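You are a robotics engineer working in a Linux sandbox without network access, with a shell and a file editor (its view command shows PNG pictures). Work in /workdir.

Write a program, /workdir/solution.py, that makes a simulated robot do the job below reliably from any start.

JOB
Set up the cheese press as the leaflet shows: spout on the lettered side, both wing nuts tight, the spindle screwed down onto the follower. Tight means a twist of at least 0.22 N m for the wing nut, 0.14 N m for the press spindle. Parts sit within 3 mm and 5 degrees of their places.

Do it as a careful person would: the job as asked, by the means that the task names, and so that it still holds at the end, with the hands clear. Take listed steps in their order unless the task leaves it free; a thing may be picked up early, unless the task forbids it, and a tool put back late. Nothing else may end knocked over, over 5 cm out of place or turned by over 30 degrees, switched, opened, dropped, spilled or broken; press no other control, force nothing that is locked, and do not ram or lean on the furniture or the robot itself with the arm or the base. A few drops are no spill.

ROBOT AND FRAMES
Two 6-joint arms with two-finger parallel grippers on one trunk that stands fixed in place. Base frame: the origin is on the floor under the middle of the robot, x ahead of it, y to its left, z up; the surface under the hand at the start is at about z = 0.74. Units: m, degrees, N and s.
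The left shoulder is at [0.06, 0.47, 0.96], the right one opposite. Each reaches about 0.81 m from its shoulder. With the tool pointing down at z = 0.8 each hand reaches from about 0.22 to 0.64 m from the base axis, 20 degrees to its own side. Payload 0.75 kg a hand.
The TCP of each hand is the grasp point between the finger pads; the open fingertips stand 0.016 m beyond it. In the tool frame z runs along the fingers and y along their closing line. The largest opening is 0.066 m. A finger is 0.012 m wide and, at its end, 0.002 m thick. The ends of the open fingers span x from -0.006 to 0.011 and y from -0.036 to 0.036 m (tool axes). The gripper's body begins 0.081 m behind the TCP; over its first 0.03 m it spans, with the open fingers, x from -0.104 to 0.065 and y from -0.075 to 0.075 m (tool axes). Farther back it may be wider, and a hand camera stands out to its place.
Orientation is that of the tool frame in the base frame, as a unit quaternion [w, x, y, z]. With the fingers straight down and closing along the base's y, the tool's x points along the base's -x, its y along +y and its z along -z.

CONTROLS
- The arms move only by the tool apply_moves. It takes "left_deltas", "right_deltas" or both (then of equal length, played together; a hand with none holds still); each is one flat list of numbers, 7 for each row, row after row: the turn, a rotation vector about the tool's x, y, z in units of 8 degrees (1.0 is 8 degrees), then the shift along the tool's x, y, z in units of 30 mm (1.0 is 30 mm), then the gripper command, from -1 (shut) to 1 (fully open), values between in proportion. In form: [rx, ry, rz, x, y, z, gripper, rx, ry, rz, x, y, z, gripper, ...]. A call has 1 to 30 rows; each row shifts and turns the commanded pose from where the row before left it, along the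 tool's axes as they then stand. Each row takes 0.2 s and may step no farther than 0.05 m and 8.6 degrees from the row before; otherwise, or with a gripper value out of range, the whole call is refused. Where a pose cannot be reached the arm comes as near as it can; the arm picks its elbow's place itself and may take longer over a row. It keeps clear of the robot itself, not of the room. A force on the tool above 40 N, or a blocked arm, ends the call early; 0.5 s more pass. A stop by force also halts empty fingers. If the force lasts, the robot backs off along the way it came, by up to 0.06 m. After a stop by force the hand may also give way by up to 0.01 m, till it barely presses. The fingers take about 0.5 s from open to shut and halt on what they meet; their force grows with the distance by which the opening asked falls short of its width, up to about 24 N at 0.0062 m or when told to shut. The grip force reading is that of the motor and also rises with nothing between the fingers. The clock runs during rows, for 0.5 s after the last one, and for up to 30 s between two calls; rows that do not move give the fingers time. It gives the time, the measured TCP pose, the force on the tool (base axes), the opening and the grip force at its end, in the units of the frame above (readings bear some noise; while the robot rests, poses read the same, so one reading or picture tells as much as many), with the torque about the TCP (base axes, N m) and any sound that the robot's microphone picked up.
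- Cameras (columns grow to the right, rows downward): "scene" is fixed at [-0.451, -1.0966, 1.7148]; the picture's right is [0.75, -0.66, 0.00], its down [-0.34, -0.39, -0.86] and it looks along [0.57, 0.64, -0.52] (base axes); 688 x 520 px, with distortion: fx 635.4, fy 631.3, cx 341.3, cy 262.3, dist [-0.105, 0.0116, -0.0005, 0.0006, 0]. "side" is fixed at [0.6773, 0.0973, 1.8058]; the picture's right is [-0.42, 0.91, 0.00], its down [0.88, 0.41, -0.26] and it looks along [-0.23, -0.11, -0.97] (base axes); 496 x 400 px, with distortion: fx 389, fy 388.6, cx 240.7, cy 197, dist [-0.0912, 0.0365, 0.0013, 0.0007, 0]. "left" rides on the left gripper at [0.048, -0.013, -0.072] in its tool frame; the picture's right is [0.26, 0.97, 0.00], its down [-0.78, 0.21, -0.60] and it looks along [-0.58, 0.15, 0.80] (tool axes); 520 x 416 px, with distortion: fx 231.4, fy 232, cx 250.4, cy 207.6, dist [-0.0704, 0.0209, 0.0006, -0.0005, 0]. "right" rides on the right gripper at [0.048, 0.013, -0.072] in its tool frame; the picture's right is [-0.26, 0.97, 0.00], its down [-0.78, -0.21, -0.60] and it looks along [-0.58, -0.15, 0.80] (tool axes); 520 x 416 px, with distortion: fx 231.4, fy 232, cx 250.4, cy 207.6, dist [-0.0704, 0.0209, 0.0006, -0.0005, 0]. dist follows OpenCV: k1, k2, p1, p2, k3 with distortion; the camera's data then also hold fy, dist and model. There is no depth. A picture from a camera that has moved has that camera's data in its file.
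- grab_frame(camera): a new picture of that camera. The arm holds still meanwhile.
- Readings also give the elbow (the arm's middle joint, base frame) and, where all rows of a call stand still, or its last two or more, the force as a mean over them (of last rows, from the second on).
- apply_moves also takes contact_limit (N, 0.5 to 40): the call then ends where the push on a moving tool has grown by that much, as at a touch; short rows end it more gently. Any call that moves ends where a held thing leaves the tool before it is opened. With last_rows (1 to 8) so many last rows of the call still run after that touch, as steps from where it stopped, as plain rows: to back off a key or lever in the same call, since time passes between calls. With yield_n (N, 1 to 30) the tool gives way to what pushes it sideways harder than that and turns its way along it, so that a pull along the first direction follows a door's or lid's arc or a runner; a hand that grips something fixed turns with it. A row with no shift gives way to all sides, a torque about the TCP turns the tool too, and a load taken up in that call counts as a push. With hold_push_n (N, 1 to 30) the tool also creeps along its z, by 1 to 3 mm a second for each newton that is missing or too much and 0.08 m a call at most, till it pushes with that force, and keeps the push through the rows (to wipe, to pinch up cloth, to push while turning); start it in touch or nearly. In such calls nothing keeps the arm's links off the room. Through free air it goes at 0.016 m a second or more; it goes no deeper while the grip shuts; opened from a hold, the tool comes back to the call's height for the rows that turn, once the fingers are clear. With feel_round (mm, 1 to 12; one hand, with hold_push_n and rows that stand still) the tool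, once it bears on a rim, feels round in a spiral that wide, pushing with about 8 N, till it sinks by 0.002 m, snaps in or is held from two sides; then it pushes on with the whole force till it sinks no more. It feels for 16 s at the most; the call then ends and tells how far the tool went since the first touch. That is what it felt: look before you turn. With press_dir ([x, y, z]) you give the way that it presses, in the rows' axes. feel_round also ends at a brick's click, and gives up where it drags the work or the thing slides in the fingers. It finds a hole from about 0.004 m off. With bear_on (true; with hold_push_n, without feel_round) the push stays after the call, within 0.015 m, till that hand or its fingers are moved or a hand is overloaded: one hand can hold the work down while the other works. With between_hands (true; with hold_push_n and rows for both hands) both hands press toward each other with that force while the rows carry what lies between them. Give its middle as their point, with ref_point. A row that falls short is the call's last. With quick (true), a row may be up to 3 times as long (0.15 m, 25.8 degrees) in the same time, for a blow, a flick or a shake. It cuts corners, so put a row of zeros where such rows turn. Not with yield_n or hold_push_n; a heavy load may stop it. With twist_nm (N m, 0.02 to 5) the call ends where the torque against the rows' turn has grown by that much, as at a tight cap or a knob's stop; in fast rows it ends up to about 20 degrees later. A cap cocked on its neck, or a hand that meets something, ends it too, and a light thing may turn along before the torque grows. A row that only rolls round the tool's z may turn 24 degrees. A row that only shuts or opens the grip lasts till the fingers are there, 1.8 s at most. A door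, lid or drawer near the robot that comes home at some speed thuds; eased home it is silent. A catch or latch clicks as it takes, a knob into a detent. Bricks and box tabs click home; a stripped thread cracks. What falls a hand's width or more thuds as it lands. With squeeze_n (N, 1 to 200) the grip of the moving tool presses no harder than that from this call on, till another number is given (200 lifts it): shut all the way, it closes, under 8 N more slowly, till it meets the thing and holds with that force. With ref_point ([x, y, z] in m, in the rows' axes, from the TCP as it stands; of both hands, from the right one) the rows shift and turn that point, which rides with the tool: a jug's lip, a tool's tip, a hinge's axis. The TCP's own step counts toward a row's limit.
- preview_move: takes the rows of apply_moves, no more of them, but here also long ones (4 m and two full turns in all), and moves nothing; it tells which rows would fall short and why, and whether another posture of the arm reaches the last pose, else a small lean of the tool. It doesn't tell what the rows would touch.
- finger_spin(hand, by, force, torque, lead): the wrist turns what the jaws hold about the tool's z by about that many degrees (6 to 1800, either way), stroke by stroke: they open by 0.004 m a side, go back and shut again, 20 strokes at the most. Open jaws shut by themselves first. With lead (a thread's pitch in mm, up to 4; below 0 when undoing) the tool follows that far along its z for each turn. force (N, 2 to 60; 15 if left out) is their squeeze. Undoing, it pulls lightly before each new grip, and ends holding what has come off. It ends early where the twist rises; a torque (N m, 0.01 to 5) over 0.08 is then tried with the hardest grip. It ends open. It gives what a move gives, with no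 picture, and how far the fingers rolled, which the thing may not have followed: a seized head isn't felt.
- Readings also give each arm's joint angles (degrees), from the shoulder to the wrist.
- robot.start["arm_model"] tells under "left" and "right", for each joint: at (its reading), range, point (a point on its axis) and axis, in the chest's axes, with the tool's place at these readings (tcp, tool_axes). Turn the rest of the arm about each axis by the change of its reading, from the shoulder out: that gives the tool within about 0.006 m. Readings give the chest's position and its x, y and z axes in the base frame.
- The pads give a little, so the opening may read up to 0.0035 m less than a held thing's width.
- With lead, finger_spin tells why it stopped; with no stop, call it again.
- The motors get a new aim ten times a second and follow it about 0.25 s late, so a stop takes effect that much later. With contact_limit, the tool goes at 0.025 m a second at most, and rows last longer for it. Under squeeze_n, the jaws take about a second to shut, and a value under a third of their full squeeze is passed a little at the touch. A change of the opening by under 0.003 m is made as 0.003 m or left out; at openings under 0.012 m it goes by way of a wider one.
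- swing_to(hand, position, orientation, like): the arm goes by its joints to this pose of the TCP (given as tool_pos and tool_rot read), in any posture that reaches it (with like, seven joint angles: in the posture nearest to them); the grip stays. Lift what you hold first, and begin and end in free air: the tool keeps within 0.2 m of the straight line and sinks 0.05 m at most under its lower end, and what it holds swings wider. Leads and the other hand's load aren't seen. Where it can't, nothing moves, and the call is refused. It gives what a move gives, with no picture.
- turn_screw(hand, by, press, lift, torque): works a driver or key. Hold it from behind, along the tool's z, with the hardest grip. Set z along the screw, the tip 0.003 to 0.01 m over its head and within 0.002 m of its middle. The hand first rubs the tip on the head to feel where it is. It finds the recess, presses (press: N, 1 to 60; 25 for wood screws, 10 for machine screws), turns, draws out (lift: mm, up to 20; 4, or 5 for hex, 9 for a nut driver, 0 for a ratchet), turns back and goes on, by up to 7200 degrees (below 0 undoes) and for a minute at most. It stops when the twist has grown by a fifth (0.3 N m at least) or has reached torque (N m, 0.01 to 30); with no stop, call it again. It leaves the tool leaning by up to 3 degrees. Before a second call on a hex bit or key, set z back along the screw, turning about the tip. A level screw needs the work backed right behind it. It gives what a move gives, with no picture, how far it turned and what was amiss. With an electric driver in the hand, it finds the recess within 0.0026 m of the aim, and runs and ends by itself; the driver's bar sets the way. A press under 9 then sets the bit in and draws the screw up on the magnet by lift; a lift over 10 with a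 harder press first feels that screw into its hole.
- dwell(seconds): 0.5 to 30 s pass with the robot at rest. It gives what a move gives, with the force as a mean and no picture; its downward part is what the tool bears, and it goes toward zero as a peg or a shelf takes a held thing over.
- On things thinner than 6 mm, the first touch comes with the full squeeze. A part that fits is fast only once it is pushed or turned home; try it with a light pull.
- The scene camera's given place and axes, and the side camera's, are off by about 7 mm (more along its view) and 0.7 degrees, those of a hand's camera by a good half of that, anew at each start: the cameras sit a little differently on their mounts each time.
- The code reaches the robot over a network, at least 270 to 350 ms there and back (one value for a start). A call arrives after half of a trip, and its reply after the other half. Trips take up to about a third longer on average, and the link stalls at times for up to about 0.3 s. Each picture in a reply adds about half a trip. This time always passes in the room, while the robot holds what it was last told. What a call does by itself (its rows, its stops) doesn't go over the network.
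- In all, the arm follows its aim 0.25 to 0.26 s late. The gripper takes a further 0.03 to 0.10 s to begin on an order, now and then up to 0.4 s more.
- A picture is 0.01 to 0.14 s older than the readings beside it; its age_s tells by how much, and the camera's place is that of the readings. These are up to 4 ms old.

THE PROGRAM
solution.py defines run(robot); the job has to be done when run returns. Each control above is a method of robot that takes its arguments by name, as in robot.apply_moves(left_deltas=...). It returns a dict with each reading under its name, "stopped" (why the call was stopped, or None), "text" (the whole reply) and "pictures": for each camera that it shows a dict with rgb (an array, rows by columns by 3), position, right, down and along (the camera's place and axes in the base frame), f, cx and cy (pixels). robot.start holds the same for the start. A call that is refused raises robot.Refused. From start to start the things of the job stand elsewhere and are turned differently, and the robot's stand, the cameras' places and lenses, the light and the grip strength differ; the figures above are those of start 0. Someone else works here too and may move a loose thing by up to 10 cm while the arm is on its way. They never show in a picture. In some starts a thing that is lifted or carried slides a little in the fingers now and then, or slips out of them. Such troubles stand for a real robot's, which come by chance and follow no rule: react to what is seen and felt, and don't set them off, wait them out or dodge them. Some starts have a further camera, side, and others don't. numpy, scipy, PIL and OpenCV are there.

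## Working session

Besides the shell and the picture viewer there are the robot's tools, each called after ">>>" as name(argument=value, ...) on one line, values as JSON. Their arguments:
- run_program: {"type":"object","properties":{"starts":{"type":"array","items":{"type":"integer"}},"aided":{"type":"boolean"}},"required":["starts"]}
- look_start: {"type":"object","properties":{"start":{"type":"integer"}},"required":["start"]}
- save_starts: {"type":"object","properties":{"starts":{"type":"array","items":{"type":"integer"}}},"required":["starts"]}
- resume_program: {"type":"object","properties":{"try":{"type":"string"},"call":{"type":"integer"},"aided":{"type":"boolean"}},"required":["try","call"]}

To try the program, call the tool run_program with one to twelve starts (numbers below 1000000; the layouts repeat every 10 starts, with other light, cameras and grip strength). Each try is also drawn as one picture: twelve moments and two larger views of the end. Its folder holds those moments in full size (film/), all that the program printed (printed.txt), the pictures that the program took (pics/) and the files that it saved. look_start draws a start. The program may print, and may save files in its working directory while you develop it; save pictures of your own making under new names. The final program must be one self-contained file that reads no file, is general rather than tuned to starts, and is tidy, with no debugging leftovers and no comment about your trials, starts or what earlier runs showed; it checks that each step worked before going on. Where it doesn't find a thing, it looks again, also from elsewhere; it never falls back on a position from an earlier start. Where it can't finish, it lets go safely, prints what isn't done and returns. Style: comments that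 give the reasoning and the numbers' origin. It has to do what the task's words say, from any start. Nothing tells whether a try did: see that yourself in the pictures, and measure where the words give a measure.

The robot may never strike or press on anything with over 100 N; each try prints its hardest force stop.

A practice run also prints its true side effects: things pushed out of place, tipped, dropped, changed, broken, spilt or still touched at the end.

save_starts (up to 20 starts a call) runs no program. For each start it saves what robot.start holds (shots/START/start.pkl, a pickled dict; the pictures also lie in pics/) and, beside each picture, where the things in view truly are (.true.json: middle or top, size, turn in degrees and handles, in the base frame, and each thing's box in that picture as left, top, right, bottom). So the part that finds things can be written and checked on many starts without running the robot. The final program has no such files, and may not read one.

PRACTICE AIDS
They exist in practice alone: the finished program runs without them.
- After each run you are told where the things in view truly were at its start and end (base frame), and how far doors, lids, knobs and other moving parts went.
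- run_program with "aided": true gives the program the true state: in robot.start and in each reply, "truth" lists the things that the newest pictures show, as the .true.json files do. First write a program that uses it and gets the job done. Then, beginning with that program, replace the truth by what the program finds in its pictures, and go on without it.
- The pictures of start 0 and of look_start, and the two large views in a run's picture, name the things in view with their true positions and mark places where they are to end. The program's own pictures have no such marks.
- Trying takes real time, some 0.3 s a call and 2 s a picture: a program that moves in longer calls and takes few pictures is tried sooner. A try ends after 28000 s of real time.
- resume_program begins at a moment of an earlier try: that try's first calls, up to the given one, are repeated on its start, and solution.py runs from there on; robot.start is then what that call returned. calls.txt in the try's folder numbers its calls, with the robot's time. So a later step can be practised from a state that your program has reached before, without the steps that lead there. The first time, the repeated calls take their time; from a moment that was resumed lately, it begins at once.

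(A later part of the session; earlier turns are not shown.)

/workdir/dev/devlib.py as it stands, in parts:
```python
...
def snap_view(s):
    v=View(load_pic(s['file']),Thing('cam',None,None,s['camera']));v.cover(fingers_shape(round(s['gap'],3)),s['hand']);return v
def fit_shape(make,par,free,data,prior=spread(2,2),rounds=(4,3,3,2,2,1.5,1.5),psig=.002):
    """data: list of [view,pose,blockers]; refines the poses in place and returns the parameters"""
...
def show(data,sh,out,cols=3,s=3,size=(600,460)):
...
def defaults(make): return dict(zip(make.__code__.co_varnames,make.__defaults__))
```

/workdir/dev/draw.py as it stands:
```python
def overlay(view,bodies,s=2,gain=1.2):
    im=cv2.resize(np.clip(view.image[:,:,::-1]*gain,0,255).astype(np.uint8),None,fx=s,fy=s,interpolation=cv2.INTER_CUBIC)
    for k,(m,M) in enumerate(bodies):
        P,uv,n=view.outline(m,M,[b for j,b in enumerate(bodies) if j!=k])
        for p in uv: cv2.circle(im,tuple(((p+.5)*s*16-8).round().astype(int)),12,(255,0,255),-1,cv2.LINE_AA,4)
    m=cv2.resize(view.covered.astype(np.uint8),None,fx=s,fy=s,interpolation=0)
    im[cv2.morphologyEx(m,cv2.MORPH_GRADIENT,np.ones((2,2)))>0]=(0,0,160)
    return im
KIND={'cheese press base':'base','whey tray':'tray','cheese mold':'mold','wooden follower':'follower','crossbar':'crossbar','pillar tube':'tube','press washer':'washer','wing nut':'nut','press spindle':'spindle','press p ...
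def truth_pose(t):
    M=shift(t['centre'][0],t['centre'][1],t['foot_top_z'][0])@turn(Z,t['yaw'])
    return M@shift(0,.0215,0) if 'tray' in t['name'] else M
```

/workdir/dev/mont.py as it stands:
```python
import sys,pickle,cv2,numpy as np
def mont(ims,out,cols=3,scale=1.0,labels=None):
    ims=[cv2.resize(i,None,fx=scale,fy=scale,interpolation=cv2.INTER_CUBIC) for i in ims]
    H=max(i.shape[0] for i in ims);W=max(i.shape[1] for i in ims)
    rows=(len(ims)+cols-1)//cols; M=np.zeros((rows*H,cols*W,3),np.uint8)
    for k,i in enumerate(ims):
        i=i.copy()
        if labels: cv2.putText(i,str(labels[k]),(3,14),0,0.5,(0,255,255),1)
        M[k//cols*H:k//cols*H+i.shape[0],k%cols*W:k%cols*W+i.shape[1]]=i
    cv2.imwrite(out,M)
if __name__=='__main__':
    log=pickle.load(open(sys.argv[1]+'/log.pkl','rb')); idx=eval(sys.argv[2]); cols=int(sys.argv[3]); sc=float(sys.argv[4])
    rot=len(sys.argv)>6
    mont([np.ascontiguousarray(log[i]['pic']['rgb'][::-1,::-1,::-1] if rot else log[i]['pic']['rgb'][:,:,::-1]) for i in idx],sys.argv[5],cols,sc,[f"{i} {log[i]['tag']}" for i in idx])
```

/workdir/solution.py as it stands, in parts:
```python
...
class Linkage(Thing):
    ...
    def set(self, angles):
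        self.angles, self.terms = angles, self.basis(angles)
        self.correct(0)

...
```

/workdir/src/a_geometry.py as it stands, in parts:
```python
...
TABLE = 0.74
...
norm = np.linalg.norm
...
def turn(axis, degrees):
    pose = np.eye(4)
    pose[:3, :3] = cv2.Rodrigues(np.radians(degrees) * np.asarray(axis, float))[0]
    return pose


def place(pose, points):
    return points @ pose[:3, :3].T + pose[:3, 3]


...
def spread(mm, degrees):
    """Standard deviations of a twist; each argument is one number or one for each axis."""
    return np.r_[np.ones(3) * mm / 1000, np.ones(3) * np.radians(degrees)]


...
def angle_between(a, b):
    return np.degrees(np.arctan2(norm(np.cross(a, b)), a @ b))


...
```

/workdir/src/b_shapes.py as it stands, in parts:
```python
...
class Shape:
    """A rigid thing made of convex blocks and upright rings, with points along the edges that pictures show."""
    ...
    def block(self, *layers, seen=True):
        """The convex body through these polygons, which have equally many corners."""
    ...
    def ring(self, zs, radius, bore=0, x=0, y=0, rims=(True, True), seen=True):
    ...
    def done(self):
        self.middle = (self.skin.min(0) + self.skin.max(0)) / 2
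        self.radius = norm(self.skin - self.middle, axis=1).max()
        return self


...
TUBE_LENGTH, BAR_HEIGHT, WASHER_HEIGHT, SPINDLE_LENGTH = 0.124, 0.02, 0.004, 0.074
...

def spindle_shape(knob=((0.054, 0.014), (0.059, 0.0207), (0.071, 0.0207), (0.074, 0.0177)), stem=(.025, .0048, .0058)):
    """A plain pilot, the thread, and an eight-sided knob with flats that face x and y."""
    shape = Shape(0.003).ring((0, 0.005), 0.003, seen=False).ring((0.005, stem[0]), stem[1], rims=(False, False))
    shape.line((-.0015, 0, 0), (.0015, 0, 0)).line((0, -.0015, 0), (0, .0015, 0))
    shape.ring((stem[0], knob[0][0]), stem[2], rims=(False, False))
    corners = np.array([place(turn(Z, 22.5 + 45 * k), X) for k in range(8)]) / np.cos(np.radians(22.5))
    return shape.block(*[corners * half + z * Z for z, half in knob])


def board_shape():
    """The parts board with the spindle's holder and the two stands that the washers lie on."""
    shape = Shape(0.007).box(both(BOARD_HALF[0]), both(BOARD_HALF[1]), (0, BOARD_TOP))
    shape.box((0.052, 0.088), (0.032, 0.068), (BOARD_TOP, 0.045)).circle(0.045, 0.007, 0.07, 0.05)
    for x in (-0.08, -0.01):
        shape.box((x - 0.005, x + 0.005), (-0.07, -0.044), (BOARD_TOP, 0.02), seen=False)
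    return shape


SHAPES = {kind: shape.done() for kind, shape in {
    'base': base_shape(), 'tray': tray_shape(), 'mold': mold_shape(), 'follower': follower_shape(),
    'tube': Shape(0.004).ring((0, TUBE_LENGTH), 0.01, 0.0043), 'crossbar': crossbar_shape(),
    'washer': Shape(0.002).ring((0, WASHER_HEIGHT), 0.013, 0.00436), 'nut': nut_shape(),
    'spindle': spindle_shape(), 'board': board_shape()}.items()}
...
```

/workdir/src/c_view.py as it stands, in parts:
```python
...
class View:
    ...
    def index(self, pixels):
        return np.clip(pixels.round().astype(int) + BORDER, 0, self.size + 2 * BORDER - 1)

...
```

View /workdir/v/a.png

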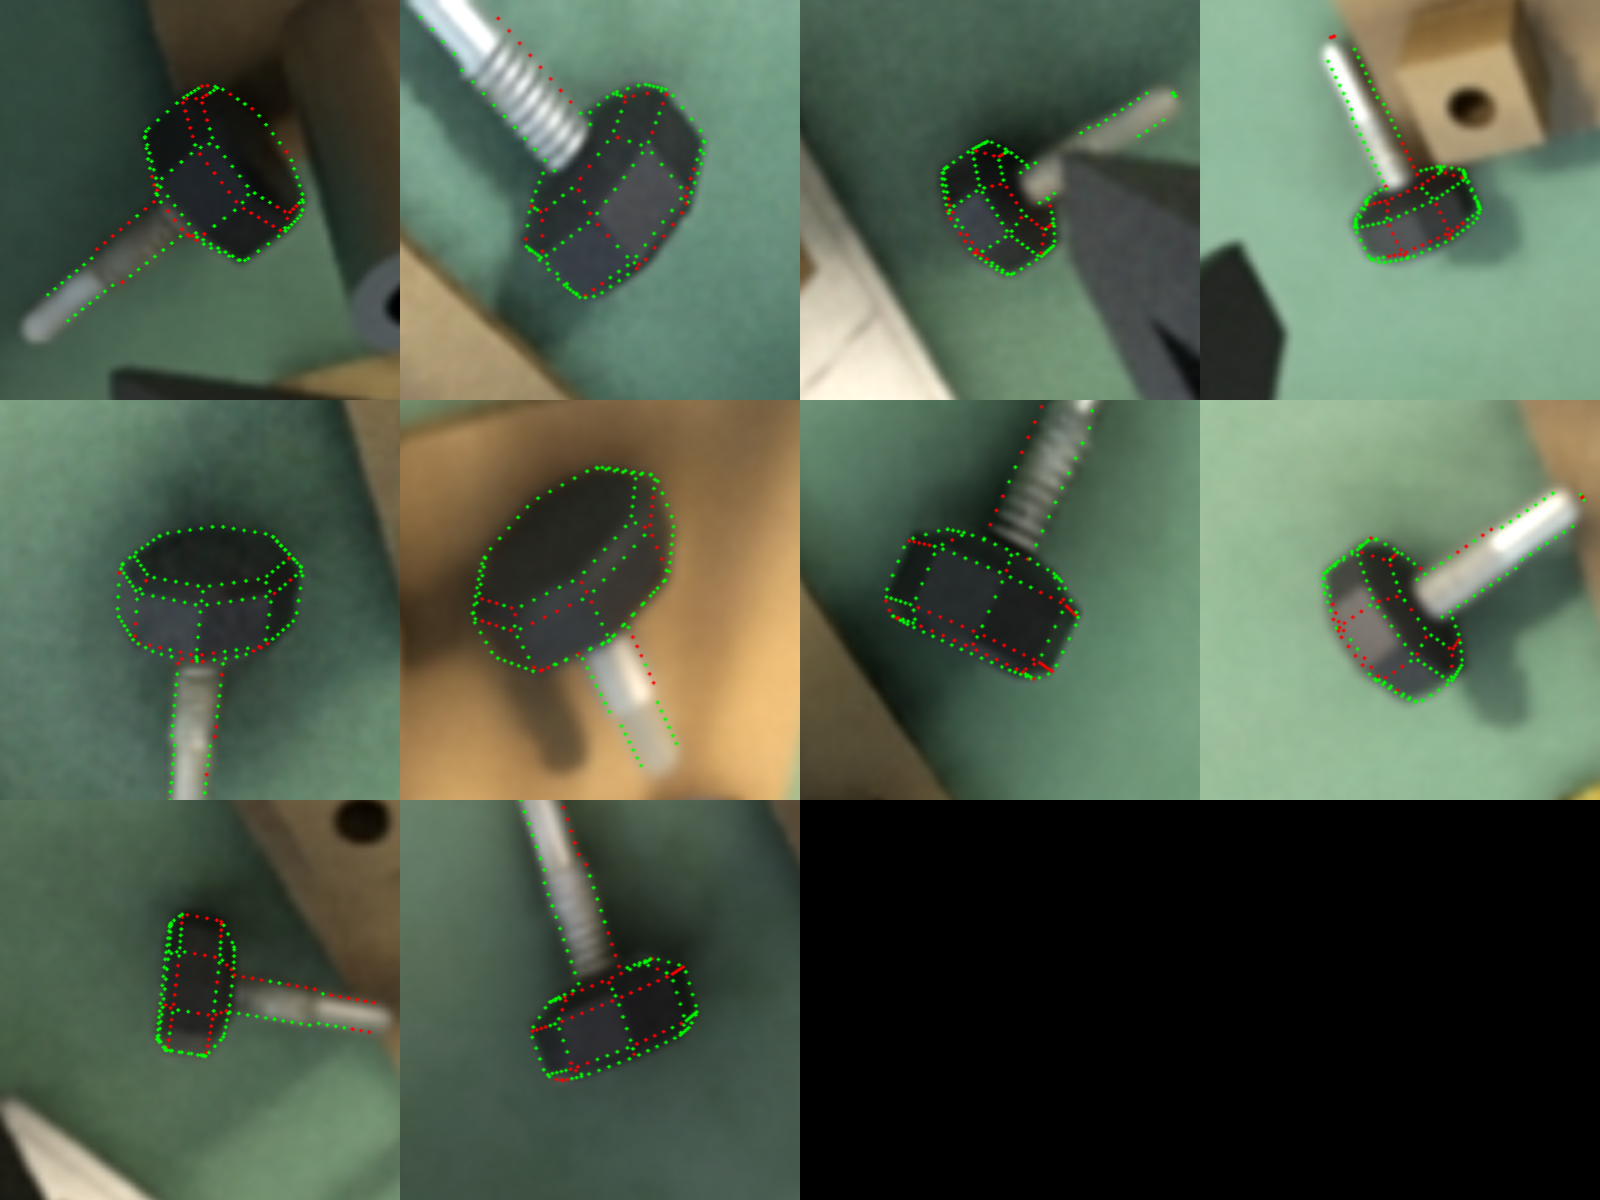

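```bash
cd /workdir/dev; cat > f3.py <<'E'
from devlib import *
R=pickle.load(open('/tmp/d1.pkl','rb'));ALL=pickle.load(open('/workdir/dev/survey.pkl','rb'));data=[];seen=set()
def make(k0=.054,k1=.059,k2=.071,r0=.014,r1=.0207,r3=.0177,t=.026,rp=.0042,rt=.005,tip=.003,r_tip=.0025):
    shape=Shape(0.003).ring((0,tip),r_tip,rims=(True,False)).ring((tip,t),rp,rims=(False,False)).ring((t,k0),rt,rims=(False,False))
    corners=np.array([place(turn(Z,22.5+45*k),X) for k in range(8)])/np.cos(np.radians(22.5))
    return shape.block(*[corners*h+z*Z for z,h in((k0,r0),(k1,r1),(k2,r1),(.074,r3))])
for r in sorted([r for r in R if r[0]=='spindle' and r[3]<.015 and r[5]>.8 and r[8]<.36],key=lambda r:-r[7]):
    if (r[1],r[2]) in seen: continue
    seen.add((r[1],r[2]));s=ALL[r[1]][r[2]];data.append([snap_view(s),r[9],[(SHAPES[n],M) for n,M,_ in s['things']]])
print(len(data));par=defaults(make)
par=fit_shape(make,par,['k0','k1','k2','r0','r1','r3','rp','rt','r_tip'],data,prior=spread([2,2,.6],3),rounds=(3,3,2,2,1.5,1.5,1.5))
sh=make(**par).done()
for d in data: print(round(angle_between(d[1][:3,2],Z)),(place(d[1],sh.skin)[:,2].min()-TABLE).round(4),end='; ')
data.sort(key=lambda d:norm(d[0].eye-d[1][:3,3]));show(data[:6],sh,'/workdir/v/a.png',3,5,(520,520))
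E
python3 f3.py
```

```text
9
{'k0': 0.05343, 'k1': 0.05712, 'k2': 0.07094, 'r0': 0.01444, 'r1': 0.02049, 'r3': 0.01726, 'rp': 0.00422, 'rt': 0.00518, 'r_tip': 0.00337} sd [0.0003 0.0002 0.0002 0.0004 0.0001 0.0003 0.0001 0.0001 0.0004] Q [0.8  0.78 0.78 0.88 0.54 0.79 0.78 0.88 0.72]
73 -0.001; 72 -0.0019; 88 -0.0032; 91 -0.0005; 90 -0.0048; 90 0.0071; 89 -0.0012; 91 -0.0008; 86 0.0096; 
```

View /workdir/v/a.png

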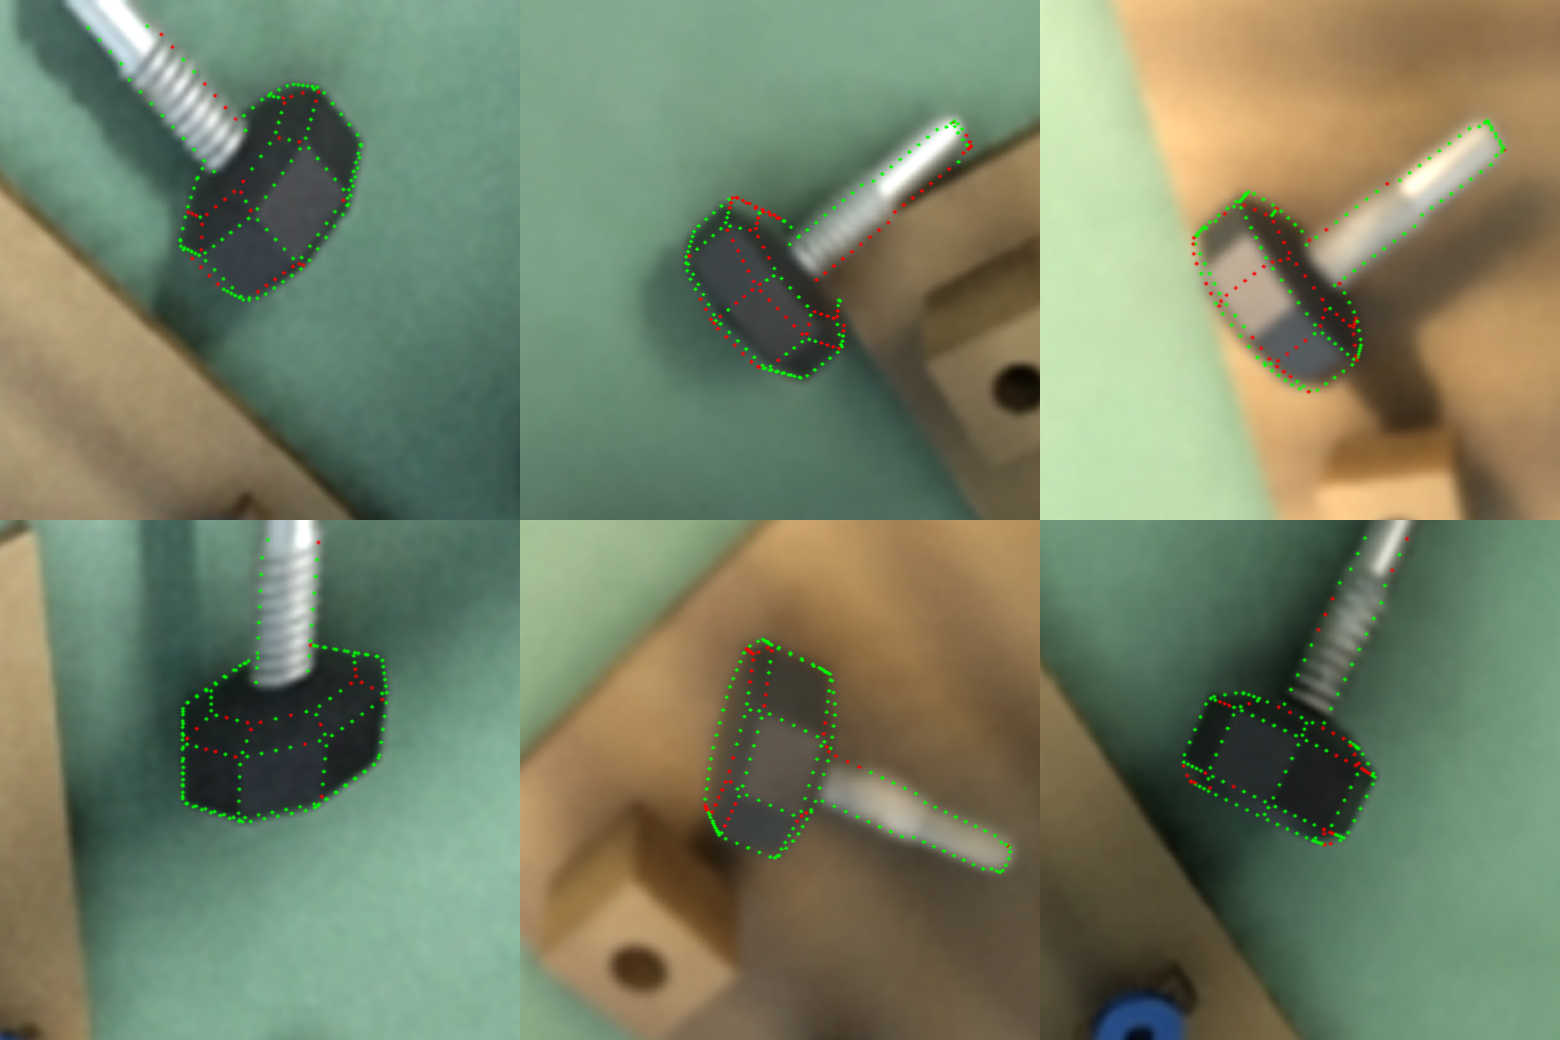

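```bash
cd /workdir; python3 - <<'E'
s=open('src/b_shapes.py').read()
a=s.index("def spindle_shape(");b=s.index("def board_shape")
s=s[:a]+'''def spindle_shape():
    """A plain pilot, the thread, and an eight-sided knob with flats that face x and y."""
    shape = Shape(0.003).ring((0, 0.003), 0.003, rims=(True, False)).ring((0.003, 0.026), 0.0042, rims=(False, False))
    shape.ring((0.026, 0.0535), 0.0052, rims=(False, False))
    corners = np.array([place(turn(Z, 22.5 + 45 * k), X) for k in range(8)]) / np.cos(np.radians(22.5))
    knob = (0.0535, 0.0145), (0.0571, 0.0205), (0.071, 0.0205), (SPINDLE_LENGTH, 0.0173)
    return shape.block(*[corners * half + z * Z for z, half in knob])


'''+s[b:]
open('src/b_shapes.py','w').write(s)
E
cd dev; cat > n2.py <<'E'
from devlib import *
ALL=pickle.load(open('/workdir/dev/survey.pkl','rb'));ims=[]
for st in range(10): print(st,[(t['centre'],t['size'],t['yaw']) for t in ALL[st][0]['truth'] if 'leaflet' in t['name']])
for st,vi in((0,2),(0,3),(0,5),(2,2),(6,2),(6,9)):
    s=ALL[st][vi];v=snap_view(s);t=[t for t in s['truth'] if 'leaflet' in t['name']][0]
    sh=Shape(.008).block([(-.21,-.0965,0),(.21,-.0965,0),(.21,-.094,0),(-.21,-.094,0)],[(-.21,.094,.265),(.21,.094,.265),(.21,.0965,.265),(-.21,.0965,.265)]).done()
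    ims.append(overlay(v,[(sh,truth_pose(t))],1))
mont(ims,'/workdir/v/a.png',3,1)
E
python3 n2.py
```

```text
0 [([0.82, -0.087, 0.873], [0.42, 0.193, 0.265], -91.0)]
1 [([0.838, -0.077, 0.873], [0.42, 0.193, 0.265], -95.0)]
2 [([0.865, -0.066, 0.873], [0.42, 0.193, 0.265], -90.0)]
3 [([0.832, -0.091, 0.873], [0.42, 0.193, 0.265], -94.0)]
4 [([0.85, -0.068, 0.873], [0.42, 0.193, 0.265], -86.0)]
5 [([0.821, -0.011, 0.873], [0.42, 0.193, 0.265], -93.0)]
6 [([0.807, -0.102, 0.873], [0.42, 0.193, 0.265], -79.0)]
7 [([0.829, 0.122, 0.873], [0.42, 0.193, 0.265], -84.0)]
8 [([0.836, -0.066, 0.873], [0.42, 0.193, 0.265], -82.0)]
9 [([0.839, 0.048, 0.873], [0.42, 0.193, 0.265], -90.0)]
```

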